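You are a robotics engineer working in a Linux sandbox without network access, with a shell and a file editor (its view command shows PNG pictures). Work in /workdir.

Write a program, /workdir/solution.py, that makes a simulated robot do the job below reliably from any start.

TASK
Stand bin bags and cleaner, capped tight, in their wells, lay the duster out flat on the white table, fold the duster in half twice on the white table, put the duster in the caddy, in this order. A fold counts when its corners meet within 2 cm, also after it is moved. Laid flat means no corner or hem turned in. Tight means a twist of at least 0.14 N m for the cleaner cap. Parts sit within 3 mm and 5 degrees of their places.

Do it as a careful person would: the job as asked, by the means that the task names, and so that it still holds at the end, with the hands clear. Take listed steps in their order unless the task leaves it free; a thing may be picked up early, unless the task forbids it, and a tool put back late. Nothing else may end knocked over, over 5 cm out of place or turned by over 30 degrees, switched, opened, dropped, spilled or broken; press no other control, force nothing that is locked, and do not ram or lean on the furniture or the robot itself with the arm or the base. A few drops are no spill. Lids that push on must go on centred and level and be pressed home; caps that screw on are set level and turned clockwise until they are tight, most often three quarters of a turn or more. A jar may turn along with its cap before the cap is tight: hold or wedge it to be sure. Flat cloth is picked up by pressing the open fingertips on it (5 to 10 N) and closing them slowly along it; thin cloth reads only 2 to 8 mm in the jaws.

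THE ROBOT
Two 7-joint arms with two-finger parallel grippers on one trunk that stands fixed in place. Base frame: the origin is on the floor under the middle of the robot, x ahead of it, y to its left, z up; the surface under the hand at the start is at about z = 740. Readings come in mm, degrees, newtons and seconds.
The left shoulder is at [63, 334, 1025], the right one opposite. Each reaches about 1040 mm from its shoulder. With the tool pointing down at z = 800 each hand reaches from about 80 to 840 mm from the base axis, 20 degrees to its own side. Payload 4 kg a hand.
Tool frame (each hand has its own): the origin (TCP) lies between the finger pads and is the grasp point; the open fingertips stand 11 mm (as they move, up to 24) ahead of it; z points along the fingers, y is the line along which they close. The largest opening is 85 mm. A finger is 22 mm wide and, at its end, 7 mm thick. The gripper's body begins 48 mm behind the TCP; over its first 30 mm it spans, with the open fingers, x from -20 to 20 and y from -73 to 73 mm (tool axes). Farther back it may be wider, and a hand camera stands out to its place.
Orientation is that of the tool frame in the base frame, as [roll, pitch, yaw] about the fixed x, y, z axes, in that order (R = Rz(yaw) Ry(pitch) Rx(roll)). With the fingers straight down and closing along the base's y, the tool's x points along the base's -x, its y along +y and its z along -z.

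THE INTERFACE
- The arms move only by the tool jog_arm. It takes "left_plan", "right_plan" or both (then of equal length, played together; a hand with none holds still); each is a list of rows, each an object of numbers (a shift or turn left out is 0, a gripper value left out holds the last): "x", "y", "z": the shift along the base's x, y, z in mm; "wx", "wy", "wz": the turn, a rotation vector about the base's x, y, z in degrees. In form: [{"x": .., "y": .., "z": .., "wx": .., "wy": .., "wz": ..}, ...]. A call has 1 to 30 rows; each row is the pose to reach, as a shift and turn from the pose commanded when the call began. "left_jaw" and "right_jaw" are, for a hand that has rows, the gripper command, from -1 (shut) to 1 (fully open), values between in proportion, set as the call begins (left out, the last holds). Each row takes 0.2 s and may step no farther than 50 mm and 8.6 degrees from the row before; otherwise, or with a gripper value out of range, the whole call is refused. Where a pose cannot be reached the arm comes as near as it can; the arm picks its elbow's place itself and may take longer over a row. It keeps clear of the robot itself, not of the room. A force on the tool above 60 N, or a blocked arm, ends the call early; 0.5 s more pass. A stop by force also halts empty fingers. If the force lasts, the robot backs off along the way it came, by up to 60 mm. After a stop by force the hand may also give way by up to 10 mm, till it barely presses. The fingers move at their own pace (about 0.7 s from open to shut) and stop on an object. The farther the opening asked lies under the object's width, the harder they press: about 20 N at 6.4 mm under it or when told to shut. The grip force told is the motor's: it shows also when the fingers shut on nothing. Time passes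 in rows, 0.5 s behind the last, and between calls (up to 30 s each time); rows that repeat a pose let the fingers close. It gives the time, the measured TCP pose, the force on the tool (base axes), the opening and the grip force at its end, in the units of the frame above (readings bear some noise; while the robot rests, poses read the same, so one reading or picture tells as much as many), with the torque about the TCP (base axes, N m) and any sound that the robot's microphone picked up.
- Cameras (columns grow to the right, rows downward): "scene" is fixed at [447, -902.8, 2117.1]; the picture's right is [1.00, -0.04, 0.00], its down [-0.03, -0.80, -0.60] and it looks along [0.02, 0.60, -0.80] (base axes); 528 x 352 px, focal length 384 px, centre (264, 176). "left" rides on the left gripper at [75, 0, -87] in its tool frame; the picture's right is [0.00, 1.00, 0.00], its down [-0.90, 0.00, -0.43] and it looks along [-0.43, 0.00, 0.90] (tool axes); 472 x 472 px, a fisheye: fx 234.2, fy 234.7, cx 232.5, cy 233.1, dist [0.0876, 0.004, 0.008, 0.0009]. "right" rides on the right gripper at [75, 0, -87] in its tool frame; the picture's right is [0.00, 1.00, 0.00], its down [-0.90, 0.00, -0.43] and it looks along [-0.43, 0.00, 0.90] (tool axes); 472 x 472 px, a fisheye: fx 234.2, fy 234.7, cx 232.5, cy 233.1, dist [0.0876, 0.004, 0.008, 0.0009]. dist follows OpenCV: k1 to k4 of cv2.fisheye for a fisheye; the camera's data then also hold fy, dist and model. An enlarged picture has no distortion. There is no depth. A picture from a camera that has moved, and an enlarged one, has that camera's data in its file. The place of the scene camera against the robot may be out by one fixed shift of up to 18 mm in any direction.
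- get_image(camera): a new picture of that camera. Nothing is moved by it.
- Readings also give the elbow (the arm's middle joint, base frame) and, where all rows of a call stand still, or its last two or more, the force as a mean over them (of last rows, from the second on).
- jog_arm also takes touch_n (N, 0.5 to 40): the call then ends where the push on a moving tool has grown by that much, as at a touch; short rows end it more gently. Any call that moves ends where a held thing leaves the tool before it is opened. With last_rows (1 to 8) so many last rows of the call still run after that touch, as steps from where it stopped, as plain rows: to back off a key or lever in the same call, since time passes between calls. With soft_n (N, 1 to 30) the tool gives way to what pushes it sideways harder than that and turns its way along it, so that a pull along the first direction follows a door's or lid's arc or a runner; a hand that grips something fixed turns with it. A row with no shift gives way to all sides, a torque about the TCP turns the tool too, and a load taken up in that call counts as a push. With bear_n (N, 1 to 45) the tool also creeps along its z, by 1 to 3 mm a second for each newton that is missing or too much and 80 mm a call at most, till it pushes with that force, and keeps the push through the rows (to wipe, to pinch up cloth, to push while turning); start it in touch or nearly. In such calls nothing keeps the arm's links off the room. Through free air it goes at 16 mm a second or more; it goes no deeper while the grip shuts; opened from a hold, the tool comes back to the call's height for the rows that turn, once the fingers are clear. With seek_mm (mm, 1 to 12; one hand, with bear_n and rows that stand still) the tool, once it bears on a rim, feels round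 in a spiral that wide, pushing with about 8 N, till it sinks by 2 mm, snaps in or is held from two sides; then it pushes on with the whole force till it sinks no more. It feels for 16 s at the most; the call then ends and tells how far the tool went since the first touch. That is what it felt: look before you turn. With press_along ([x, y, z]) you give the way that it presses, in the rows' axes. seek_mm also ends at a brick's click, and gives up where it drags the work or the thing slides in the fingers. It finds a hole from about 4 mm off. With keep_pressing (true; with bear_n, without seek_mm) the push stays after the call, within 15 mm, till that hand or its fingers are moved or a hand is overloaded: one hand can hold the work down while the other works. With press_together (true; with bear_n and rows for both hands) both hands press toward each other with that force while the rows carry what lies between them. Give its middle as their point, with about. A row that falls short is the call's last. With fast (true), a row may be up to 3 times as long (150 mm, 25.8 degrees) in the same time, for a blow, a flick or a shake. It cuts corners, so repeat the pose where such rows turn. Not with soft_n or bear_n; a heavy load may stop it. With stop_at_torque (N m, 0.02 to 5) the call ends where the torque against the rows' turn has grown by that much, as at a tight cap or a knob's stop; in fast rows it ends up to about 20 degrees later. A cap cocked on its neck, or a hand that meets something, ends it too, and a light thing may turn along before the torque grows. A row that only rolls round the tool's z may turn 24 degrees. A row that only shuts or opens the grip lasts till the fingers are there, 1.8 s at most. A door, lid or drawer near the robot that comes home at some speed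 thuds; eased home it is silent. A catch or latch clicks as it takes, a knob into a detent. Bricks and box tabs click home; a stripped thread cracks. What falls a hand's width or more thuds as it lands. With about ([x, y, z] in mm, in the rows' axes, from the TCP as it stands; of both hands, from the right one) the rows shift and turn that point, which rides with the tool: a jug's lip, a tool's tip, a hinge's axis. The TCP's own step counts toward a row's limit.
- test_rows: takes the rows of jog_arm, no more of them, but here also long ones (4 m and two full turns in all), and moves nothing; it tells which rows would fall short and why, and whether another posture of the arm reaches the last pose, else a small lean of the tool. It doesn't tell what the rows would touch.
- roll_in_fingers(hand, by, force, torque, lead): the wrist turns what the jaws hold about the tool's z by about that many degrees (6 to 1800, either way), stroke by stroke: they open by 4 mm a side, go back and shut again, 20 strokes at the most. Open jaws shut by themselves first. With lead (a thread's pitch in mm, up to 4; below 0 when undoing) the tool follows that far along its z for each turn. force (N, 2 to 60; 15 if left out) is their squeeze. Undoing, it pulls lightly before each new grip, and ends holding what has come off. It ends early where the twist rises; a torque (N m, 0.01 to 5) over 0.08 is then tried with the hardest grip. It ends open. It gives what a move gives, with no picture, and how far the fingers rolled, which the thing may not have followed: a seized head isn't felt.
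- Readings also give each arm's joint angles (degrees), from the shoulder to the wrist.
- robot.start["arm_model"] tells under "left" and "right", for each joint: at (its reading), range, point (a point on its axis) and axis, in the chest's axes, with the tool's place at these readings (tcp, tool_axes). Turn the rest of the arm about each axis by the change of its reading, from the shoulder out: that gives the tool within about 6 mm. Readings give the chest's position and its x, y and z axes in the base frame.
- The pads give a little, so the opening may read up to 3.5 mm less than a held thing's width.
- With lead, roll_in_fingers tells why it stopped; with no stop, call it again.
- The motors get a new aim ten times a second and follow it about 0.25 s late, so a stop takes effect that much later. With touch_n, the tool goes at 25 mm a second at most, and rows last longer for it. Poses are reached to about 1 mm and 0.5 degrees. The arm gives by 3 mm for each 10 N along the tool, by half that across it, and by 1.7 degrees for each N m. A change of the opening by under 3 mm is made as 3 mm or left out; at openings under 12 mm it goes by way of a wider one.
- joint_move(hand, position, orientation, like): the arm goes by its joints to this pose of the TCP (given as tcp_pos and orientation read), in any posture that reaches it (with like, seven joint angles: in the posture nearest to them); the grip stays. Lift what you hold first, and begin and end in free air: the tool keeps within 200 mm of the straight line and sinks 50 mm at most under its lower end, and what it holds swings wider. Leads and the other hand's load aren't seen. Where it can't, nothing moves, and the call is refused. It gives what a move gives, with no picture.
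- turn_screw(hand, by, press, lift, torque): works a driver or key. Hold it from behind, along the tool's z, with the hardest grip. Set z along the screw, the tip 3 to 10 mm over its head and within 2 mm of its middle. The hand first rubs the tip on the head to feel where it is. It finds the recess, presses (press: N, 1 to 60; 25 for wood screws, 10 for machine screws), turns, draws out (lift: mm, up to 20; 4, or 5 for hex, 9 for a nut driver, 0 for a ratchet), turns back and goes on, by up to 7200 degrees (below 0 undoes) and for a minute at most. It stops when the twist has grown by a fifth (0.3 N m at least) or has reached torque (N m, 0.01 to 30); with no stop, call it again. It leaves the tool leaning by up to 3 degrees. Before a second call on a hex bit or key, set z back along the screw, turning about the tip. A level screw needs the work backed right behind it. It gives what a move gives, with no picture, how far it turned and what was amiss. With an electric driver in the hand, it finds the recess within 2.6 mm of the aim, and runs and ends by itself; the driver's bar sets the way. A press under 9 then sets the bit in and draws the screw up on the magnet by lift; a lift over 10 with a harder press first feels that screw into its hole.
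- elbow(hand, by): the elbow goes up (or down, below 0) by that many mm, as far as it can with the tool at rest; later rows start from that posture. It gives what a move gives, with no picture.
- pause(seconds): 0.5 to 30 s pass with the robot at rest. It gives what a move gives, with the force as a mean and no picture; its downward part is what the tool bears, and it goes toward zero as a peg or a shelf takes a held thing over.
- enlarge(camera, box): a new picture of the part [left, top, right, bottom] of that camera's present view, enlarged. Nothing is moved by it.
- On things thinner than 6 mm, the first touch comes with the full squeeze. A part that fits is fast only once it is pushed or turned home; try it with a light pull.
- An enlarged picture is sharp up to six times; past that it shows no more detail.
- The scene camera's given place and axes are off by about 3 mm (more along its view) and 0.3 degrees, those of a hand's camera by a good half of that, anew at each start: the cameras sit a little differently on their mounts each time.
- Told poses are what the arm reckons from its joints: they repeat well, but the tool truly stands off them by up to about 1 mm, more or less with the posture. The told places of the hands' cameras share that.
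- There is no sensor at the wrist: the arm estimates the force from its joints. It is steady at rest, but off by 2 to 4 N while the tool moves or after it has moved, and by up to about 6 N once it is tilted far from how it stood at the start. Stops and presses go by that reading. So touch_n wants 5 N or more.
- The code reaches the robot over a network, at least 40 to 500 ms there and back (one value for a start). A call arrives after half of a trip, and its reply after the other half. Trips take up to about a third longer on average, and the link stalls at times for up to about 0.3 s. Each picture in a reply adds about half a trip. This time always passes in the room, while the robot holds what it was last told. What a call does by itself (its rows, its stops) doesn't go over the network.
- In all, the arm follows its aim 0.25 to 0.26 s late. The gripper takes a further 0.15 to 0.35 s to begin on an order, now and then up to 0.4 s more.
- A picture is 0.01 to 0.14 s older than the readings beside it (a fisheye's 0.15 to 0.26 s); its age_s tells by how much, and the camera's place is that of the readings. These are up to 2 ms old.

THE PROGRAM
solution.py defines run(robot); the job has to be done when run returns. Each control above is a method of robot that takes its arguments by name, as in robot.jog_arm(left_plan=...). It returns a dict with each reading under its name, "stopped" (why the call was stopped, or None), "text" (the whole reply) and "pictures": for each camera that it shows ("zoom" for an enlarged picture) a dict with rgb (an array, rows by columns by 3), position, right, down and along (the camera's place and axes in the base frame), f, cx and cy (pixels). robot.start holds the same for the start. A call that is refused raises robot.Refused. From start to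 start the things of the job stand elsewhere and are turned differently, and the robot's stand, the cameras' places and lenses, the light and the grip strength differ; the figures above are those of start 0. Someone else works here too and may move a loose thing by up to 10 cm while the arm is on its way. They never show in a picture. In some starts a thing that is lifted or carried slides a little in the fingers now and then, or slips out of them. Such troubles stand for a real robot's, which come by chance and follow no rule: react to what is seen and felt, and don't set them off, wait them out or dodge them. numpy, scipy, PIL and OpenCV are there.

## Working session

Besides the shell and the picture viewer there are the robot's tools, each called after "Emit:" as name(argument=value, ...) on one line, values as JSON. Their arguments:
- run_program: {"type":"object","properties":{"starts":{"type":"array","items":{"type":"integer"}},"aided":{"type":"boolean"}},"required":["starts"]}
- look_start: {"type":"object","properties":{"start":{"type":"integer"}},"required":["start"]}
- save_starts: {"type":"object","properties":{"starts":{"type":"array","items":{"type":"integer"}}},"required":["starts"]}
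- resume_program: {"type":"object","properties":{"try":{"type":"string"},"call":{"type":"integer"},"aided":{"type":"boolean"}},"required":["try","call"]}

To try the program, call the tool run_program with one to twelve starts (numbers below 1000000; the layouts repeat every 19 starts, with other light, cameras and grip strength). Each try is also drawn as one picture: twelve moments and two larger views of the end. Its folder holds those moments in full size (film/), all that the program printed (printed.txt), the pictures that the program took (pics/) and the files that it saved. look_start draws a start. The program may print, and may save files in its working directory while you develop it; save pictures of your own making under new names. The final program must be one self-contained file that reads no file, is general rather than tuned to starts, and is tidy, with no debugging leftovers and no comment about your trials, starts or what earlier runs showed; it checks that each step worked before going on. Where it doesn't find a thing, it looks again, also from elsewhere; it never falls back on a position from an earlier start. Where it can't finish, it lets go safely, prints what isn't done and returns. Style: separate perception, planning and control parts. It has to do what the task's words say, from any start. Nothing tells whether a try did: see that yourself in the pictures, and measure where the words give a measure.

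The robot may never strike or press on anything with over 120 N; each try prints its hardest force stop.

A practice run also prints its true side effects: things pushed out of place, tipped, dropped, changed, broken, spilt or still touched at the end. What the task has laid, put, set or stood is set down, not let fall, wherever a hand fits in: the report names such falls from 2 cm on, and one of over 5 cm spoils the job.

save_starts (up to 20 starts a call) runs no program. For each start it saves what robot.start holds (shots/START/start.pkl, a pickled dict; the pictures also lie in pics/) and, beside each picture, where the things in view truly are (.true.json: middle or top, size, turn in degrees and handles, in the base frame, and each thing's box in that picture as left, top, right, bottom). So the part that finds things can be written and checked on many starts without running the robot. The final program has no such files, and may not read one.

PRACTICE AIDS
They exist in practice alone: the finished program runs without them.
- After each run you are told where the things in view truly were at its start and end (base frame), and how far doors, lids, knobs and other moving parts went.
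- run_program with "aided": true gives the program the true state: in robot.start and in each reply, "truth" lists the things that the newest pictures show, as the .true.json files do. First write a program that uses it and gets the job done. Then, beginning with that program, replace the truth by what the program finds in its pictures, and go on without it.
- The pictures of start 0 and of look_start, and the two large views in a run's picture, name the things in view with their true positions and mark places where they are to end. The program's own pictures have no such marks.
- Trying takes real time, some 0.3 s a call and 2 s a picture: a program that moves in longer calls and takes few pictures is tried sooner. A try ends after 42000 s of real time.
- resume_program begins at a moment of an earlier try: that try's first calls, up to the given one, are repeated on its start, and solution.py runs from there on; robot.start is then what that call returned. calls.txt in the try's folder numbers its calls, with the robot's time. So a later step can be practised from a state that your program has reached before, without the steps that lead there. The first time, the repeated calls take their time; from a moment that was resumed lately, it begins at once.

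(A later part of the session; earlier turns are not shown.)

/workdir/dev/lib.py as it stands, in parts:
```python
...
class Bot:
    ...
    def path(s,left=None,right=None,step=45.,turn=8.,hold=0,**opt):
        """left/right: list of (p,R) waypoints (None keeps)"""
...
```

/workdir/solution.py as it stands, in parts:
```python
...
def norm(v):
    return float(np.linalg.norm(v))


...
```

Emit:
run_program(starts=[407,408,409,410,411,412,413,414,415,416,417,418])

```text
start 407: the program ran to its end; ended at 3660 s after 2000 calls; force stops 0; side effects: none; picture: runs/116_start407/film.png
truly, at the start (base frame, mm): cleaner bottle middle [283.0, -24.0, 810.0], turned -94.0 degrees; bin bag roll middle [290.0, -178.0, 800.0], turned 156.0 degrees; cleaner cap middle [294.0, -351.0, 750.0], turned 98.0 degrees; duster middle [404.0, 339.0, 761.0], its own corners [[302.0, 273.0, 759.0], [417.0, 252.0, 749.0], [422.0, 303.0, 792.0], [407.0, 491.0, 743.0]], 31% lying open; white table top [490.0, 40.0, 740.0], turned -90.0 degrees; caddy top [470.0, -230.0, 744.0], turned -90.0 degrees; caddy middle [470.0, -270.0, 762.0], turned -90.0 degrees
truly, at the end (base frame, mm): cleaner bottle middle [520.0, -382.0, 814.0], turned 124.0 degrees; bin bag roll middle [415.0, -381.0, 804.0], turned 35.0 degrees; cleaner cap middle [520.0, -382.0, 881.0], turned 21.0 degrees; duster middle [472.0, -231.0, 757.0], its own corners [[391.0, -167.0, 751.0], [389.0, -170.0, 757.0], [391.0, -181.0, 764.0], [397.0, -180.0, 747.0]], 27% lying open; white table top [490.0, 40.0, 740.0], turned -90.0 degrees; caddy top [470.0, -230.0, 744.0], turned -90.0 degrees; caddy middle [470.0, -270.0, 762.0], turned -90.0 degrees; order thirteen bag middle [610.0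, -700.0, 868.0], turned -87.0 degrees; rag middle [420.0, -729.0, 752.0], its own corners [[375.0, -664.0, 743.0], [370.0, -675.0, 749.0], [348.0, -680.0, 743.0], [362.0, -669.0, 758.0]], 31% lying open
truly, parts that move: door lever turns from 0 (shut) to 40 (open) degrees: -0 at the start, -0 to -0 on the way, -0 at the end
Done: find the things.
Done: stand the bin bags in their well.
Done: cap the cleaner tight.
Trouble: the capped cleaner is not between the fingers.
Done: stand the cleaner in its well.
The duster's corners meet within about 8 mm after the first fold.
Trouble: the duster's corners lie about 20 mm apart after the second fold.
Trouble: the duster's corners lie about 15 mm apart after the first fold.
The duster's corners meet within about 13 mm after the first fold.
Trouble: the duster's corners lie about 23 mm apart after the second fold.
The duster's corners meet within about 8 mm after the first fold.
The duster's corners meet within about 18 mm after the second fold.
Trouble: the duster's corners lie about 19 mm apart in the caddy.
The duster's corners meet within about 4 mm after the first fold.
The duster's corners meet within about 15 mm after the second fold.
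Trouble: the duster's corners lie about 21 mm apart in the caddy.
The duster's corners meet within about 9 mm after the first fold.
The duster's corners meet within about 13 mm after the second fold.
The duster's corners meet within about 15 mm in the caddy.
The duster's corners meet within about 0 mm at the creased end.
Done: lay the duster out, fold it twice and put it in the caddy.
Done: see that bin bags and cleaner still stand in their wells.

start 408: the program ran to its end; ended at 873 s after 478 calls; force stops 0; side effects: none; picture: runs/116_start408/film.png
truly, at the start (base frame, mm): cleaner bottle middle [403.0, -579.0, 810.0], turned 79.0 degrees; bin bag roll middle [461.0, -120.0, 800.0], turned 59.0 degrees; cleaner cap middle [396.0, -468.0, 750.0], turned 100.0 degrees; duster middle [528.0, 334.0, 760.0], its own corners [[417.0, 393.0, 757.0], [498.0, 238.0, 746.0], [514.0, 267.0, 793.0], [601.0, 467.0, 743.0]], 33% lying open; white table top [590.0, -60.0, 740.0], turned -90.0 degrees; caddy top [570.0, -330.0, 744.0], turned -90.0 degrees; caddy middle [570.0, -370.0, 762.0], turned -90.0 degrees
truly, at the end (base frame, mm): cleaner bottle middle [620.0, -482.0, 814.0], turned -42.0 degrees; bin bag roll middle [515.0, -483.0, 804.0], turned -62.0 degrees; cleaner cap middle [620.0, -482.0, 881.0], turned 35.0 degrees; duster middle [568.0, -331.0, 757.0], its own corners [[494.0, -277.0, 769.0], [490.0, -276.0, 747.0], [490.0, -264.0, 749.0], [493.0, -262.0, 762.0]], 27% lying open; white table top [590.0, -60.0, 740.0], turned -90.0 degrees; caddy top [570.0, -330.0, 744.0], turned -90.0 degrees; caddy middle [570.0, -370.0, 762.0], turned -90.0 degrees
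Done: find the things.
Done: stand the bin bags in their well.
Done: cap the cleaner tight.
Done: stand the cleaner in its well.
The duster's corners meet within about 13 mm after the first fold.
The duster's corners meet within about 17 mm after the second fold.
The duster's corners meet within about 17 mm in the caddy.
The duster's corners meet within about 12 mm at the creased end.
Done: lay the duster out, fold it twice and put it in the caddy.
Done: see that bin bags and cleaner still stand in their wells.

start 409: the program ran to its end; ended at 1733 s after 976 calls; force stops 0; side effects: none; picture: runs/116_start409/film.png
truly, at the start (base frame, mm): cleaner bottle middle [284.0, -452.0, 810.0], turned 132.0 degrees; bin bag roll middle [322.0, -329.0, 800.0], turned 83.0 degrees; cleaner cap middle [278.0, -383.0, 750.0], turned -91.0 degrees; duster middle [409.0, 298.0, 760.0], its own corners [[290.0, 342.0, 756.0], [389.0, 195.0, 745.0], [408.0, 231.0, 793.0], [471.0, 434.0, 743.0]], 33% lying open; white table top [490.0, -60.0, 740.0], turned -90.0 degrees; caddy top [470.0, -330.0, 744.0], turned -90.0 degrees; caddy middle [470.0, -370.0, 762.0], turned -90.0 degrees
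truly, at the end (base frame, mm): cleaner bottle middle [520.0, -482.0, 814.0], turned 11.0 degrees; bin bag roll middle [416.0, -482.0, 804.0], turned -7.0 degrees; cleaner cap middle [520.0, -482.0, 881.0], turned -162.0 degrees; duster middle [466.0, -332.0, 758.0], its own corners [[391.0, -260.0, 754.0], [390.0, -265.0, 764.0], [394.0, -273.0, 768.0], [392.0, -272.0, 748.0]], 27% lying open; white table top [490.0, -60.0, 740.0], turned -90.0 degrees; caddy top [470.0, -330.0, 744.0], turned -90.0 degrees; caddy middle [470.0, -370.0, 762.0], turned -90.0 degrees; door lever middle [822.0, 662.0, 1021.0], turned to -0.0 degrees (shut 0.0, open 40.0)
truly, parts that move: door lever turns from 0 (shut) to 40 (open) degrees: -0 at the start, -0 to -0 on the way, -0 at the end
Done: find the things.
Done: stand the bin bags in their well.
Done: cap the cleaner tight.
Done: stand the cleaner in its well.
The duster's corners meet within about 8 mm after the first fold.
The duster's corners meet within about 15 mm after the second fold.
Trouble: the duster's corners lie about 22 mm apart in the caddy.
The duster's corners meet within about 13 mm after the first fold.
The duster's corners meet within about 15 mm after the second fold.
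The duster's corners meet within about 15 mm in the caddy.
The duster's corners meet within about 9 mm at the creased end.
Done: lay the duster out, fold it twice and put it in the caddy.
Done: see that bin bags and cleaner still stand in their wells.

start 410: the program ran to its end; ended at 1387 s after 725 calls; force stops 0; side effects: none; picture: runs/116_start410/film.png
truly, at the start (base frame, mm): cleaner bottle middle [415.0, -430.0, 810.0], turned -95.0 degrees; bin bag roll middle [433.0, -127.0, 800.0], turned -112.0 degrees; cleaner cap middle [438.0, -348.0, 750.0], turned -4.0 degrees; duster middle [609.0, 323.0, 760.0], its own corners [[480.0, 370.0, 750.0], [571.0, 235.0, 746.0], [595.0, 259.0, 793.0], [688.0, 455.0, 743.0]], 34% lying open; white table top [640.0, -10.0, 740.0], turned -90.0 degrees; caddy top [620.0, -280.0, 744.0], turned -90.0 degrees; caddy middle [620.0, -320.0, 762.0], turned -90.0 degrees
truly, at the end (base frame, mm): cleaner bottle middle [671.0, -432.0, 814.0], turned 126.0 degrees; bin bag roll middle [565.0, -432.0, 804.0], turned 128.0 degrees; cleaner cap middle [671.0, -432.0, 881.0], turned 58.0 degrees; duster middle [615.0, -282.0, 757.0], its own corners [[542.0, -222.0, 773.0], [539.0, -224.0, 747.0], [540.0, -214.0, 749.0], [541.0, -216.0, 764.0]], 26% lying open; white table top [640.0, -10.0, 740.0], turned -90.0 degrees; caddy top [620.0, -280.0, 744.0], turned -90.0 degrees; caddy middle [620.0, -320.0, 762.0], turned -90.0 degrees
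Done: find the things.
Done: stand the bin bags in their well.
Trouble: the cleaner cap is not between the fingers.
Done: cap the cleaner tight.
Done: stand the cleaner in its well.
Trouble: the hands did not get over the duster.
Trouble: the duster's corners lie about 18 mm apart after the first fold.
The duster's corners meet within about 8 mm after the first fold.
The duster's corners meet within about 13 mm after the second fold.
The duster's corners meet within about 13 mm in the caddy.
The duster's corners meet within about 9 mm at the creased end.
Done: lay the duster out, fold it twice and put it in the caddy.
Done: see that bin bags and cleaner still stand in their wells.

start 411: the program ran to its end; ended at 1074 s after 526 calls; force stops 0; side effects: none; picture: runs/116_start411/film.png
truly, at the start (base frame, mm): cleaner bottle middle [398.0, -343.0, 810.0], turned -108.0 degrees; bin bag roll middle [400.0, -181.0, 800.0], turned -63.0 degrees; cleaner cap middle [348.0, -13.0, 750.0], turned -37.0 degrees; duster middle [587.0, 367.0, 760.0], its own corners [[500.0, 451.0, 756.0], [538.0, 276.0, 745.0], [567.0, 303.0, 794.0], [682.0, 480.0, 743.0]], 34% lying open; white table top [590.0, 90.0, 740.0], turned -90.0 degrees; caddy top [570.0, -180.0, 744.0], turned -90.0 degrees; caddy middle [570.0, -220.0, 762.0], turned -90.0 degrees
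truly, at the end (base frame, mm): cleaner bottle middle [620.0, -332.0, 814.0], turned 116.0 degrees; bin bag roll middle [515.0, -333.0, 804.0], turned 177.0 degrees; cleaner cap middle [620.0, -332.0, 881.0], turned -159.0 degrees; duster middle [567.0, -183.0, 757.0], its own corners [[491.0, -129.0, 770.0], [488.0, -133.0, 747.0], [486.0, -117.0, 754.0], [490.0, -121.0, 764.0]], 27% lying open; white table top [590.0, 90.0, 740.0], turned -90.0 degrees; caddy top [570.0, -180.0, 744.0], turned -90.0 degrees; caddy middle [570.0, -220.0, 762.0], turned -90.0 degrees; rag middle [520.0, -679.0, 752.0], its own corners [[475.0, -614.0, 743.0], [470.0, -625.0, 749.0], [448.0, -630.0, 743.0], [462.0, -619.0, 758.0]], 31% lying open; order thirteen bag middle [710.0, -650.0, 868.0], turned -87.0 degrees
Done: find the things.
Done: stand the bin bags in their well.
Trouble: the fingers did not close on the cleaner cap.
Trouble: the cleaner cap is not between the fingers.
Done: cap the cleaner tight.
Done: stand the cleaner in its well.
The duster's corners meet within about 12 mm after the first fold.
The duster's corners meet within about 13 mm after the second fold.
The duster's corners meet within about 15 mm in the caddy.
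The duster's corners meet within about 16 mm at the creased end.
Done: lay the duster out, fold it twice and put it in the caddy.
Done: see that bin bags and cleaner still stand in their wells.

start 412: the program ran to its end; ended at 977 s after 577 calls; force stops 0; side effects: none; picture: runs/116_start412/film.png
truly, at the start (base frame, mm): cleaner bottle middle [380.0, -536.0, 810.0], turned -110.0 degrees; bin bag roll middle [403.0, -364.0, 800.0], turned -36.0 degrees; cleaner cap middle [392.0, -240.0, 750.0], turned 41.0 degrees; duster middle [546.0, 266.0, 760.0], its own corners [[432.0, 217.0, 758.0], [543.0, 176.0, 748.0], [565.0, 231.0, 774.0], [572.0, 414.0, 743.0]], 32% lying open; white table top [590.0, -60.0, 740.0], turned -90.0 degrees; caddy top [570.0, -330.0, 744.0], turned -90.0 degrees; caddy middle [570.0, -370.0, 762.0], turned -90.0 degrees
truly, at the end (base frame, mm): cleaner bottle middle [619.0, -482.0, 814.0], turned 127.0 degrees; bin bag roll middle [514.0, -482.0, 804.0], turned -126.0 degrees; cleaner cap middle [619.0, -482.0, 881.0], turned -10.0 degrees; duster middle [569.0, -331.0, 757.0], its own corners [[491.0, -263.0, 757.0], [493.0, -276.0, 747.0], [496.0, -273.0, 776.0], [494.0, -263.0, 765.0]], 27% lying open; white table top [590.0, -60.0, 740.0], turned -90.0 degrees; caddy top [570.0, -330.0, 744.0], turned -90.0 degrees; caddy middle [570.0, -370.0, 762.0], turned -90.0 degrees
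Done: find the things.
Done: stand the bin bags in their well.
Done: cap the cleaner tight.
Done: stand the cleaner in its well.
The duster's corners meet within about 6 mm after the first fold.
The duster's corners meet within about 15 mm after the second fold.
The duster's corners meet within about 14 mm in the caddy.
The duster's corners meet within about 9 mm at the creased end.
Done: lay the duster out, fold it twice and put it in the caddy.
Done: see that bin bags and cleaner still stand in their wells.

start 413: the program ran to its end; ended at 1102 s after 632 calls; force stops 0; side effects: none; picture: runs/116_start413/film.png
truly, at the start (base frame, mm): cleaner bottle middle [392.0, -382.0, 810.0], turned 66.0 degrees; bin bag roll middle [424.0, -174.0, 800.0], turned -152.0 degrees; cleaner cap middle [428.0, -498.0, 750.0], turned -146.0 degrees; duster middle [524.0, 255.0, 761.0], its own corners [[417.0, 196.0, 764.0], [533.0, 168.0, 749.0], [546.0, 228.0, 775.0], [534.0, 406.0, 743.0]], 32% lying open; white table top [640.0, -10.0, 740.0], turned -90.0 degrees; caddy top [620.0, -280.0, 744.0], turned -90.0 degrees; caddy middle [620.0, -320.0, 762.0], turned -90.0 degrees
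truly, at the end (base frame, mm): cleaner bottle middle [663.0, -433.0, 814.0], turned -59.0 degrees; bin bag roll middle [558.0, -430.0, 804.0], turned 84.0 degrees; cleaner cap middle [663.0, -433.0, 881.0], turned -154.0 degrees; duster middle [615.0, -279.0, 757.0], its own corners [[538.0, -214.0, 753.0], [542.0, -209.0, 760.0], [537.0, -223.0, 769.0], [539.0, -224.0, 748.0]], 27% lying open; white table top [640.0, -10.0, 740.0], turned -90.0 degrees; caddy top [616.0, -279.0, 744.0], turned -91.0 degrees; caddy middle [616.0, -319.0, 762.0], turned -91.0 degrees
Done: find the things.
Done: stand the bin bags in their well.
Trouble: the fingers did not close on the cleaner cap.
Done: cap the cleaner tight.
Done: stand the cleaner in its well.
The duster's corners meet within about 8 mm after the first fold.
The duster's corners meet within about 18 mm after the second fold.
The duster's corners meet within about 16 mm in the caddy.
The duster's corners meet within about 2 mm at the creased end.
Done: lay the duster out, fold it twice and put it in the caddy.
Done: see that bin bags and cleaner still stand in their wells.

start 414: the program ran to its end; ended at 1313 s after 705 calls; force stops 0; side effects: none; picture: runs/116_start414/film.png
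truly, at the start (base frame, mm): cleaner bottle middle [534.0, -470.0, 810.0], turned 79.0 degrees; bin bag roll middle [508.0, -242.0, 800.0], turned 61.0 degrees; cleaner cap middle [518.0, -24.0, 750.0], turned -141.0 degrees; duster middle [636.0, 405.0, 761.0], its own corners [[525.0, 452.0, 751.0], [625.0, 305.0, 745.0], [634.0, 338.0, 803.0], [678.0, 548.0, 743.0]], 32% lying open; white table top [690.0, 40.0, 740.0], turned -90.0 degrees; caddy top [670.0, -230.0, 744.0], turned -90.0 degrees; caddy middle [670.0, -270.0, 762.0], turned -90.0 degrees
truly, at the end (base frame, mm): cleaner bottle middle [719.0, -381.0, 814.0], turned -27.0 degrees; bin bag roll middle [615.0, -381.0, 804.0], turned -44.0 degrees; cleaner cap middle [719.0, -381.0, 881.0], turned 168.0 degrees; duster middle [666.0, -234.0, 758.0], its own corners [[592.0, -172.0, 767.0], [591.0, -172.0, 761.0], [587.0, -174.0, 756.0], [584.0, -183.0, 747.0]], 25% lying open; white table top [690.0, 40.0, 740.0], turned -90.0 degrees; caddy top [670.0, -230.0, 744.0], turned -90.0 degrees; caddy middle [670.0, -270.0, 762.0], turned -90.0 degrees
Done: find the things.
Done: stand the bin bags in their well.
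Done: cap the cleaner tight.
Done: stand the cleaner in its well.
The duster's corners meet within about 5 mm after the first fold.
The duster's corners meet within about 13 mm after the second fold.
Trouble: the duster's corners lie about 23 mm apart in the caddy.
The duster's corners meet within about 8 mm after the first fold.
The duster's corners meet within about 10 mm after the second fold.
The duster's corners meet within about 7 mm in the caddy.
The duster's corners meet within about 7 mm at the creased end.
Done: lay the duster out, fold it twice and put it in the caddy.
Done: see that bin bags and cleaner still stand in their wells.

start 415: the program ran to its end; ended at 7361 s after 4257 calls; force stops 0; side effects: none; picture: runs/116_start415/film.png
truly, at the start (base frame, mm): cleaner bottle middle [455.0, -404.0, 810.0], turned 114.0 degrees; bin bag roll middle [440.0, -482.0, 800.0], turned -100.0 degrees; cleaner cap middle [469.0, -298.0, 750.0], turned 47.0 degrees; duster middle [671.0, 268.0, 761.0], its own corners [[555.0, 311.0, 751.0], [660.0, 168.0, 745.0], [661.0, 194.0, 791.0], [730.0, 407.0, 743.0]], 32% lying open; white table top [690.0, -10.0, 740.0], turned -90.0 degrees; caddy top [670.0, -280.0, 744.0], turned -90.0 degrees; caddy middle [670.0, -320.0, 762.0], turned -90.0 degrees
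truly, at the end (base frame, mm): cleaner bottle middle [721.0, -432.0, 814.0], turned -5.0 degrees; bin bag roll middle [616.0, -432.0, 804.0], turned -99.0 degrees; cleaner cap middle [721.0, -432.0, 881.0], turned 11.0 degrees; duster middle [666.0, -283.0, 757.0], its own corners [[589.0, -211.0, 756.0], [590.0, -219.0, 763.0], [591.0, -227.0, 769.0], [590.0, -222.0, 747.0]], 26% lying open; white table top [690.0, -10.0, 740.0], turned -90.0 degrees; caddy top [670.0, -280.0, 744.0], turned -90.0 degrees; caddy middle [670.0, -320.0, 762.0], turned -90.0 degrees
 corners meet within about 13 mm after the first fold.
The duster's corners meet within about 13 mm after the second fold.
Trouble: the duster's corners lie about 19 mm apart in the caddy.
Trouble: the hands did not get over the duster.
Trouble: the hands did not get over the duster.
Trouble: the hands did not get over the duster.
Trouble: the hands did not get over the duster.
Trouble: the hands did not get over the duster.
The duster's corners meet within about 9 mm after the first fold.
Trouble: the duster's corners lie about 25 mm apart after the second fold.
The duster's corners meet within about 13 mm after the first fold.
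The duster's corners meet within about 9 mm after the second fold.
Trouble: the duster's corners lie about 20 mm apart in the caddy.
Trouble: the hands did not get over the duster.
Trouble: the hands did not get over the duster.
Trouble: the hands did not get over the duster.
Trouble: the hands did not get over the duster.
The duster's corners meet within about 10 mm after the first fold.
The duster's corners meet within about 10 mm after the second fold.
Trouble: the duster's corners lie about 20 mm apart in the caddy.
Trouble: the duster's corners lie about 16 mm apart after the first fold.
The duster's corners meet within about 11 mm after the first fold.
The duster's corners meet within about 7 mm after the second fold.
Trouble: the duster's corners lie about 19 mm apart in the caddy.
Trouble: the hands did not get over the duster.
Trouble: the hands did not get over the duster.
Trouble: the hands did not get over the duster.
Trouble: the hands did not get over the duster.
The duster's corners meet within about 7 mm after the first fold.
The duster's corners meet within about 17 mm after the second fold.
Trouble: the duster's corners lie about 20 mm apart in the caddy.
Trouble: the hands did not get over the duster.
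The duster's corners meet within about 6 mm after the first fold.
Trouble: the duster's corners lie about 21 mm apart after the second fold.
Trouble: the hands did not get over the duster.
Trouble: the hands did not get over the duster.
The duster's corners meet within about 7 mm after the first fold.
The duster's corners meet within about 11 mm after the second fold.
The duster's corners meet within about 17 mm in the caddy.
The duster's corners meet within about 3 mm at the creased end.
Done: lay the duster out, fold it twice and put it in the caddy.
Done: see that bin bags and cleaner still stand in their wells.

start 416: the program ran to its end; ended at 2235 s after 1218 calls; force stops 0; side effects: none; picture: runs/116_start416/film.png
truly, at the start (base frame, mm): cleaner bottle middle [335.0, -302.0, 810.0], turned 12.0 degrees; bin bag roll middle [339.0, -447.0, 800.0], turned 56.0 degrees; cleaner cap middle [339.0, -373.0, 750.0], turned -52.0 degrees; duster middle [461.0, 337.0, 761.0], its own corners [[360.0, 269.0, 757.0], [476.0, 253.0, 748.0], [480.0, 304.0, 792.0], [456.0, 489.0, 743.0]], 31% lying open; white table top [540.0, 40.0, 740.0], turned -90.0 degrees; caddy top [520.0, -230.0, 744.0], turned -90.0 degrees; caddy middle [520.0, -270.0, 762.0], turned -90.0 degrees
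truly, at the end (base frame, mm): cleaner bottle middle [570.0, -382.0, 814.0], turned -128.0 degrees; bin bag roll middle [465.0, -383.0, 804.0], turned -4.0 degrees; cleaner cap middle [570.0, -382.0, 881.0], turned -135.0 degrees; duster middle [517.0, -236.0, 757.0], its own corners [[440.0, -169.0, 755.0], [443.0, -167.0, 761.0], [440.0, -180.0, 766.0], [447.0, -178.0, 747.0]], 27% lying open; white table top [540.0, 40.0, 740.0], turned -90.0 degrees; caddy top [520.0, -230.0, 744.0], turned -90.0 degrees; caddy middle [520.0, -270.0, 762.0], turned -90.0 degrees; order thirteen bag middle [660.0, -700.0, 868.0], turned -87.0 degrees; rag middle [470.0, -729.0, 752.0], its own corners [[425.0, -664.0, 743.0], [420.0, -675.0, 749.0], [398.0, -680.0, 743.0], [412.0, -669.0, 758.0]], 31% lying open
truly, parts that move: door lever turns from 0 (shut) to 40 (open) degrees: -0 at the start, -0 to -0 on the way, -0 at the end
Done: find the things.
Done: stand the bin bags in their well.
Done: cap the cleaner tight.
Done: stand the cleaner in its well.
The duster's corners meet within about 7 mm after the first fold.
Trouble: the duster's corners lie about 23 mm apart after the second fold.
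The duster's corners meet within about 13 mm after the first fold.
Trouble: the duster's corners lie about 19 mm apart after the second fold.
The duster's corners meet within about 6 mm after the first fold.
The duster's corners meet within about 12 mm after the second fold.
The duster's corners meet within about 16 mm in the caddy.
The duster's corners meet within about 7 mm at the creased end.
Done: lay the duster out, fold it twice and put it in the caddy.
Done: see that bin bags and cleaner still stand in their wells.

start 417: the program ran to its end; ended at 4292 s after 2235 calls; force stops 0; side effects: none; picture: runs/116_start417/film.png
truly, at the start (base frame, mm): cleaner bottle middle [392.0, -294.0, 810.0], turned 120.0 degrees; bin bag roll middle [402.0, -70.0, 800.0], turned -179.0 degrees; cleaner cap middle [363.0, -468.0, 750.0], turned -158.0 degrees; duster middle [605.0, 330.0, 758.0], its own corners [[485.0, 289.0, 763.0], [594.0, 242.0, 748.0], [757.0, 300.0, 753.0], [633.0, 481.0, 743.0]], 39% lying open; white table top [590.0, 40.0, 740.0], turned -90.0 degrees; caddy top [570.0, -230.0, 744.0], turned -90.0 degrees; caddy middle [570.0, -270.0, 762.0], turned -90.0 degrees
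truly, at the end (base frame, mm): cleaner bottle middle [620.0, -381.0, 814.0], turned -20.0 degrees; bin bag roll middle [515.0, -381.0, 804.0], turned -49.0 degrees; cleaner cap middle [620.0, -381.0, 881.0], turned 170.0 degrees; duster middle [566.0, -234.0, 757.0], its own corners [[493.0, -163.0, 759.0], [489.0, -170.0, 748.0], [492.0, -176.0, 770.0], [503.0, -162.0, 763.0]], 27% lying open; white table top [590.0, 40.0, 740.0], turned -90.0 degrees; caddy top [570.0, -230.0, 744.0], turned -90.0 degrees; caddy middle [570.0, -270.0, 762.0], turned -90.0 degrees
Done: find the things.
Trouble: the bin bag roll did not go down into the small well.
Done: stand the bin bags in their well.
Trouble: the cleaner bottle has slid in the fingers.
Trouble: the cleaner cap is not between the fingers.
Done: cap the cleaner tight.
Done: stand the cleaner in its well.
Trouble: the duster is not between the fingers.
The duster's corners meet within about 4 mm after the first fold.
The duster's corners meet within about 17 mm after the second fold.
Trouble: the duster's corners lie about 20 mm apart in the caddy.
Trouble: the duster's corners lie about 14 mm apart after the first fold.
The duster's corners meet within about 7 mm after the first fold.
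The duster's corners meet within about 13 mm after the second fold.
Trouble: the duster's corners lie about 19 mm apart in the caddy.
The duster's corners meet within about 3 mm after the first fold.
Trouble: the duster's corners lie about 20 mm apart after the second fold.
The duster's corners meet within about 9 mm after the first fold.
The duster's corners meet within about 12 mm after the second fold.
The duster's corners meet within about 17 mm in the caddy.
The duster's corners meet within about 16 mm at the creased end.
Done: lay the duster out, fold it twice and put it in the caddy.
Done: see that bin bags and cleaner still stand in their wells.

start 418: the program ran to its end; ended at 5785 s after 3317 calls; force stops 0; side effects: none; picture: runs/116_start418/film.png
truly, at the start (base frame, mm): cleaner bottle middle [416.0, -391.0, 810.0], turned 164.0 degrees; bin bag roll middle [462.0, -20.0, 800.0], turned -177.0 degrees; cleaner cap middle [428.0, -115.0, 750.0], turned 123.0 degrees; duster middle [631.0, 436.0, 761.0], its own corners [[515.0, 394.0, 761.0], [624.0, 346.0, 748.0], [640.0, 396.0, 794.0], [670.0, 582.0, 743.0]], 31% lying open; white table top [640.0, 90.0, 740.0], turned -90.0 degrees; caddy top [620.0, -180.0, 744.0], turned -90.0 degrees; caddy middle [620.0, -220.0, 762.0], turned -90.0 degrees
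truly, at the end (base frame, mm): cleaner bottle middle [671.0, -332.0, 814.0], turned 27.0 degrees; bin bag roll middle [566.0, -332.0, 804.0], turned 48.0 degrees; cleaner cap middle [671.0, -332.0, 881.0], turned 42.0 degrees; duster middle [620.0, -184.0, 758.0], its own corners [[547.0, -126.0, 770.0], [542.0, -122.0, 765.0], [540.0, -123.0, 757.0], [545.0, -124.0, 747.0]], 26% lying open; white table top [640.0, 90.0, 740.0], turned -90.0 degrees; caddy top [620.0, -180.0, 744.0], turned -90.0 degrees; caddy middle [620.0, -220.0, 762.0], turned -90.0 degrees; rag middle [570.0, -679.0, 752.0], its own corners [[525.0, -614.0, 743.0], [520.0, -625.0, 749.0], [498.0, -630.0, 743.0], [512.0, -619.0, 758.0]], 31% lying open
Done: find the things.
Done: stand the bin bags in their well.
Done: cap the cleaner tight.
Done: stand the cleaner in its well.
The duster's corners meet within about 13 mm after the first fold.
The duster's corners meet within about 12 mm after the second fold.
Trouble: the duster's corners lie about 21 mm apart in the caddy.
The duster's corners meet within about 6 mm after the first fold.
Trouble: the duster's corners lie about 20 mm apart after the second fold.
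The duster's corners meet within about 9 mm after the first fold.
Trouble: the duster's corners lie about 22 mm apart after the second fold.
The duster's corners meet within about 5 mm after the first fold.
The duster's corners meet within about 14 mm after the second fold.
Trouble: the duster's corners lie about 18 mm apart in the caddy.
The duster's corners meet within about 5 mm after the first fold.
Trouble: the duster's corners lie about 20 mm apart after the second fold.
The duster's corners meet within about 4 mm after the first fold.
Trouble: the duster's corners lie about 23 mm apart after the second fold.
The duster's corners meet within about 4 mm after the first fold.
The duster's corners meet within about 10 mm after the second fold.
The duster's corners meet within about 14 mm in the caddy.
The duster's corners meet within about 12 mm at the creased end.
Done: lay the duster out, fold it twice and put it in the caddy.
Done: see that bin bags and cleaner still stand in their wells.
```

```bash
cd /workdir && cat > tmp/check116.py <<'EOF'
import numpy as np, itertools
R={407:((520,-382),(415,-381),(470,-270,-90),[[391,-167,751],[389,-170,757],[391,-181,764],[397,-180,747]]),
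408:((620,-482),(515,-483),(570,-370,-90),[[494,-277,769],[490,-276,747],[490,-264,749],[493,-262,762]]),
409:((520,-482),(416,-482),(470,-370,-90),[[391,-260,754],[390,-265,764],[394,-273,768],[392,-272,748]]),
410:((671,-432),(565,-432),(620,-320,-90),[[542,-222,773],[539,-224,747],[540,-214,749],[541,-216,764]]),
411:((620,-332),(515,-333),(570,-220,-90),[[491,-129,770],[488,-133,747],[486,-117,754],[490,-121,764]]),
412:((619,-482),(514,-482),(570,-370,-90),[[491,-263,757],[493,-276,747],[496,-273,776],[494,-263,765]]),
413:((663,-433),(558,-430),(616,-319,-91.4),[[538,-214,753],[542,-209,760],[537,-223,769],[539,-224,748]]),
414:((719,-381),(615,-381),(670,-270,-90),[[592,-172,767],[591,-172,761],[587,-174,756],[584,-183,747]]),
415:((721,-432),(616,-432),(670,-320,-90),[[589,-211,756],[590,-219,763],[591,-227,769],[590,-222,747]]),
416:((570,-382),(465,-383),(520,-270,-90),[[440,-169,755],[443,-167,761],[440,-180,766],[447,-178,747]]),
417:((620,-381),(515,-381),(570,-270,-90),[[493,-163,759],[489,-170,748],[492,-176,770],[503,-162,763]]),
418:((671,-332),(566,-332),(620,-220,-90),[[547,-126,770],[542,-122,765],[540,-123,757],[545,-124,747]])}
for s,(b,r,c,C) in R.items():
    a=np.radians(c[2]+90); M=np.array([[np.cos(a),-np.sin(a)],[np.sin(a),np.cos(a)]]); c=np.array(c[:2]); C=np.array(C,float)
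    h=max(np.linalg.norm((p-q)[:2]) for p,q in itertools.combinations(C,2)); d=max(np.linalg.norm(p-q) for p,q in itertools.combinations(C,2))
    m=C.mean(0)
    print(s,'bottle',(M.T@(b-c)).round(1),'roll',(M.T@(r-c)).round(1),f'corners: horizontal {h:.1f} 3D {d:.1f} from mean {np.linalg.norm(C-m,axis=1).max():.1f}')
EOF
python3 tmp/check116.py; grep -n "WELL_PLACES =" -A2 solution.py; cat runs/116_start415/printed.txt | head -30; cmp solution.py tmp/cand_115.py
```

```text
407 bottle [  50. -112.] roll [ -55. -111.] corners: horizontal 14.3 3D 19.1 from mean 11.3
408 bottle [  50. -112.] roll [ -55. -113.] corners: horizontal 15.0 3D 24.2 from mean 14.4
409 bottle [  50. -112.] roll [ -54. -112.] corners: horizontal 13.3 3D 20.1 from mean 11.4
410 bottle [  51. -112.] roll [ -55. -112.] corners: horizontal 10.0 3D 26.2 from mean 15.1
411 bottle [  50. -112.] roll [ -55. -113.] corners: horizontal 16.1 3D 23.5 from mean 14.2
412 bottle [  49. -112.] roll [ -56. -112.] corners: horizontal 13.2 3D 29.3 from mean 16.0
413 bottle [  49.8 -112.8] roll [ -55.3 -112.4] corners: horizontal 15.3 3D 21.1 from mean 12.9
414 bottle [  49. -111.] roll [ -55. -111.] corners: horizontal 13.6 3D 24.2 from mean 14.0
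415 bottle [  51. -112.] roll [ -54. -112.] corners: horizontal 16.1 3D 22.6 from mean 12.6
416 bottle [  50. -112.] roll [ -55. -113.] corners: horizontal 13.3 3D 20.3 from mean 12.1
417 bottle [  50. -111.] roll [ -55. -111.] corners: horizontal 17.8 3D 23.0 from mean 13.3
418 bottle [  51. -112.] roll [ -54. -112.] corners: horizontal 7.6 3D 23.2 from mean 12.8
356:WELL_PLACES = {SMALL_WELL: (-56, -112), LARGE_WELL: (52, -112)}
357-
358-
Done: find the things.
Done: stand the bin bags in their well.
Done: cap the cleaner tight.
Done: stand the cleaner in its well.
Trouble: the duster's corners lie about 15 mm apart after the first fold.
Trouble: the duster's corners lie about 15 mm apart after the first fold.
The duster's corners meet within about 13 mm after the first fold.
The duster's corners meet within about 12 mm after the second fold.
Trouble: the duster's corners lie about 24 mm apart in the caddy.
The duster's corners meet within about 13 mm after the first fold.
The duster's corners meet within about 13 mm after the second fold.
Trouble: the duster's corners lie about 19 mm apart in the caddy.
Trouble: the hands did not get over the duster.
Trouble: the hands did not get over the duster.
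Trouble: the hands did not get over the duster.
Trouble: the hands did not get over the duster.
Trouble: the hands did not get over the duster.
The duster's corners meet within about 9 mm after the first fold.
Trouble: the duster's corners lie about 25 mm apart after the second fold.
The duster's corners meet within about 13 mm after the first fold.
The duster's corners meet within about 9 mm after the second fold.
Trouble: the duster's corners lie about 20 mm apart in the caddy.
Trouble: the hands did not get over the duster.
Trouble: the hands did not get over the duster.
Trouble: the hands did not get over the duster.
Trouble: the hands did not get over the duster.
The duster's corners meet within about 10 mm after the first fold.
The duster's corners meet within about 10 mm after the second fold.
Trouble: the duster's corners lie about 20 mm apart in the caddy.
Trouble: the duster's corners lie about 16 mm apart after the first fold.
```

```bash
cd /workdir && for s in 407 408 409 410 411 412 413 414 415 416 417 418; do echo -n "$s: "; ls runs/116_start$s/pics/*.png | sort -V | tail -12 | xargs -n1 basename | tr '\n' ' '; echo; done; cat dev/sheet.py; tail -22 runs/116_start408/calls.txt | cut -c1-150
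```

```text
407: 2042_left.png 2043_zoom.png 2061_right.png 2062_zoom.png 2063_zoom.png 2067_zoom.png 2071_zoom.png 2073_right.png 2074_zoom.png 2076_zoom.png 2078_right.png 2079_zoom.png 
408: 481_zoom.png 494_left.png 495_zoom.png 512_right.png 513_zoom.png 517_zoom.png 521_zoom.png 523_right.png 524_zoom.png 526_zoom.png 528_right.png 529_zoom.png 
409: 991_zoom.png 1003_left.png 1004_zoom.png 1022_right.png 1023_zoom.png 1027_zoom.png 1031_zoom.png 1033_right.png 1034_zoom.png 1036_zoom.png 1038_right.png 1039_zoom.png 
410: 736_zoom.png 749_left.png 750_zoom.png 766_right.png 767_zoom.png 771_zoom.png 776_zoom.png 778_right.png 779_zoom.png 781_zoom.png 783_right.png 784_zoom.png 
411: 532_zoom.png 546_left.png 547_zoom.png 563_right.png 564_zoom.png 569_zoom.png 573_zoom.png 575_right.png 576_zoom.png 578_zoom.png 580_right.png 581_zoom.png 
412: 581_zoom.png 593_left.png 594_zoom.png 611_right.png 612_zoom.png 616_zoom.png 620_zoom.png 622_right.png 623_zoom.png 625_zoom.png 627_right.png 628_zoom.png 
413: 639_zoom.png 651_left.png 652_zoom.png 669_right.png 670_zoom.png 674_zoom.png 678_zoom.png 680_right.png 681_zoom.png 683_zoom.png 685_right.png 686_zoom.png 
414: 717_zoom.png 729_left.png 730_zoom.png 746_right.png 747_zoom.png 752_zoom.png 756_zoom.png 758_right.png 759_zoom.png 761_zoom.png 763_right.png 764_zoom.png 
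415: 4301_zoom.png 4313_left.png 4314_zoom.png 4331_right.png 4332_zoom.png 4336_zoom.png 4340_zoom.png 4342_right.png 4343_zoom.png 4345_zoom.png 4347_right.png 4348_zoom.png 
416: 1240_zoom.png 1252_left.png 1253_zoom.png 1271_right.png 1272_zoom.png 1276_zoom.png 1280_zoom.png 1282_right.png 1283_zoom.png 1285_zoom.png 1287_right.png 1288_zoom.png 
417: 2268_zoom.png 2280_left.png 2281_zoom.png 2297_right.png 2298_zoom.png 2302_zoom.png 2306_zoom.png 2308_right.png 2309_zoom.png 2311_zoom.png 2313_right.png 2314_zoom.png 
418: 3357_zoom.png 3369_left.png 3370_zoom.png 3386_right.png 3387_zoom.png 3391_zoom.png 3395_zoom.png 3397_right.png 3398_zoom.png 3400_zoom.png 3402_right.png 3403_zoom.png 
import sys,glob
sys.path.insert(0,'/workdir/dev')
from viz import *
out,cols,w=sys.argv[1],int(sys.argv[2]),int(sys.argv[3]); ims=[]
for f in sys.argv[4:]:
    im=cv2.imread(f); s=w/im.shape[1]; im=cv2.resize(im,None,fx=s,fy=s,interpolation=cv2.INTER_AREA if s<1 else cv2.INTER_CUBIC)
    cv2.putText(im,f.split('/')[-2][:3]+' '+os.path.basename(f)[1:-4],(3,im.shape[0]-5),0,0.45,(0,0,255),1); ims.append(im)
cv2.imwrite(out,grid(ims,cols))
457 845.5 s joint_move
458 846.4 s jog_arm
459 846.5 s get_image
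460 846.8 s enlarge
461 847.7 s jog_arm
462 849.8 s joint_move
463 854.5 s jog_arm
464 854.6 s enlarge
465 855.5 s jog_arm
466 862.0 s joint_move
467 863.8 s jog_arm
468 864.0 s enlarge
469 866.0 s jog_arm
470 866.1 s get_image
471 866.3 s enlarge
472 868.3 s jog_arm
473 868.5 s enlarge
474 870.4 s jog_arm
475 870.6 s get_image
476 870.8 s enlarge
477 871.8 s jog_arm
478 873.1 s joint_move
```

```bash
cd /workdir && python3 - <<'EOF'
import glob,cv2,numpy as np,os,re
def sheet(idx,out,w):
    ims=[]
    for s in range(407,419):
        fs=sorted(glob.glob(f'runs/116_start{s}/pics/*.png'),key=lambda f:int(os.path.basename(f).split('_')[0]))
        im=cv2.imread(fs[idx]); k=w/max(im.shape[:2]); im=cv2.resize(im,None,fx=k,fy=k,interpolation=cv2.INTER_AREA)
        im=np.clip(im*(200/np.percentile(im,97)),0,255).astype(np.uint8)
        cv2.putText(im,str(s),(4,18),0,0.6,(0,0,255),2); ims.append(im)
    H=max(i.shape[0] for i in ims); W=max(i.shape[1] for i in ims)
    ims=[cv2.copyMakeBorder(i,0,H-i.shape[0],0,W-i.shape[1],cv2.BORDER_CONSTANT) for i in ims]
    n=3 if W>H*1.2 else 4
    cv2.imwrite(out,np.vstack([np.hstack(ims[i:i+n]) for i in range(0,12,n)]))
sheet(-7,'tmp/s116_slant.png',520); sheet(-8,'tmp/s116_top.png',400)
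EOF
```

```text
(no output)
```

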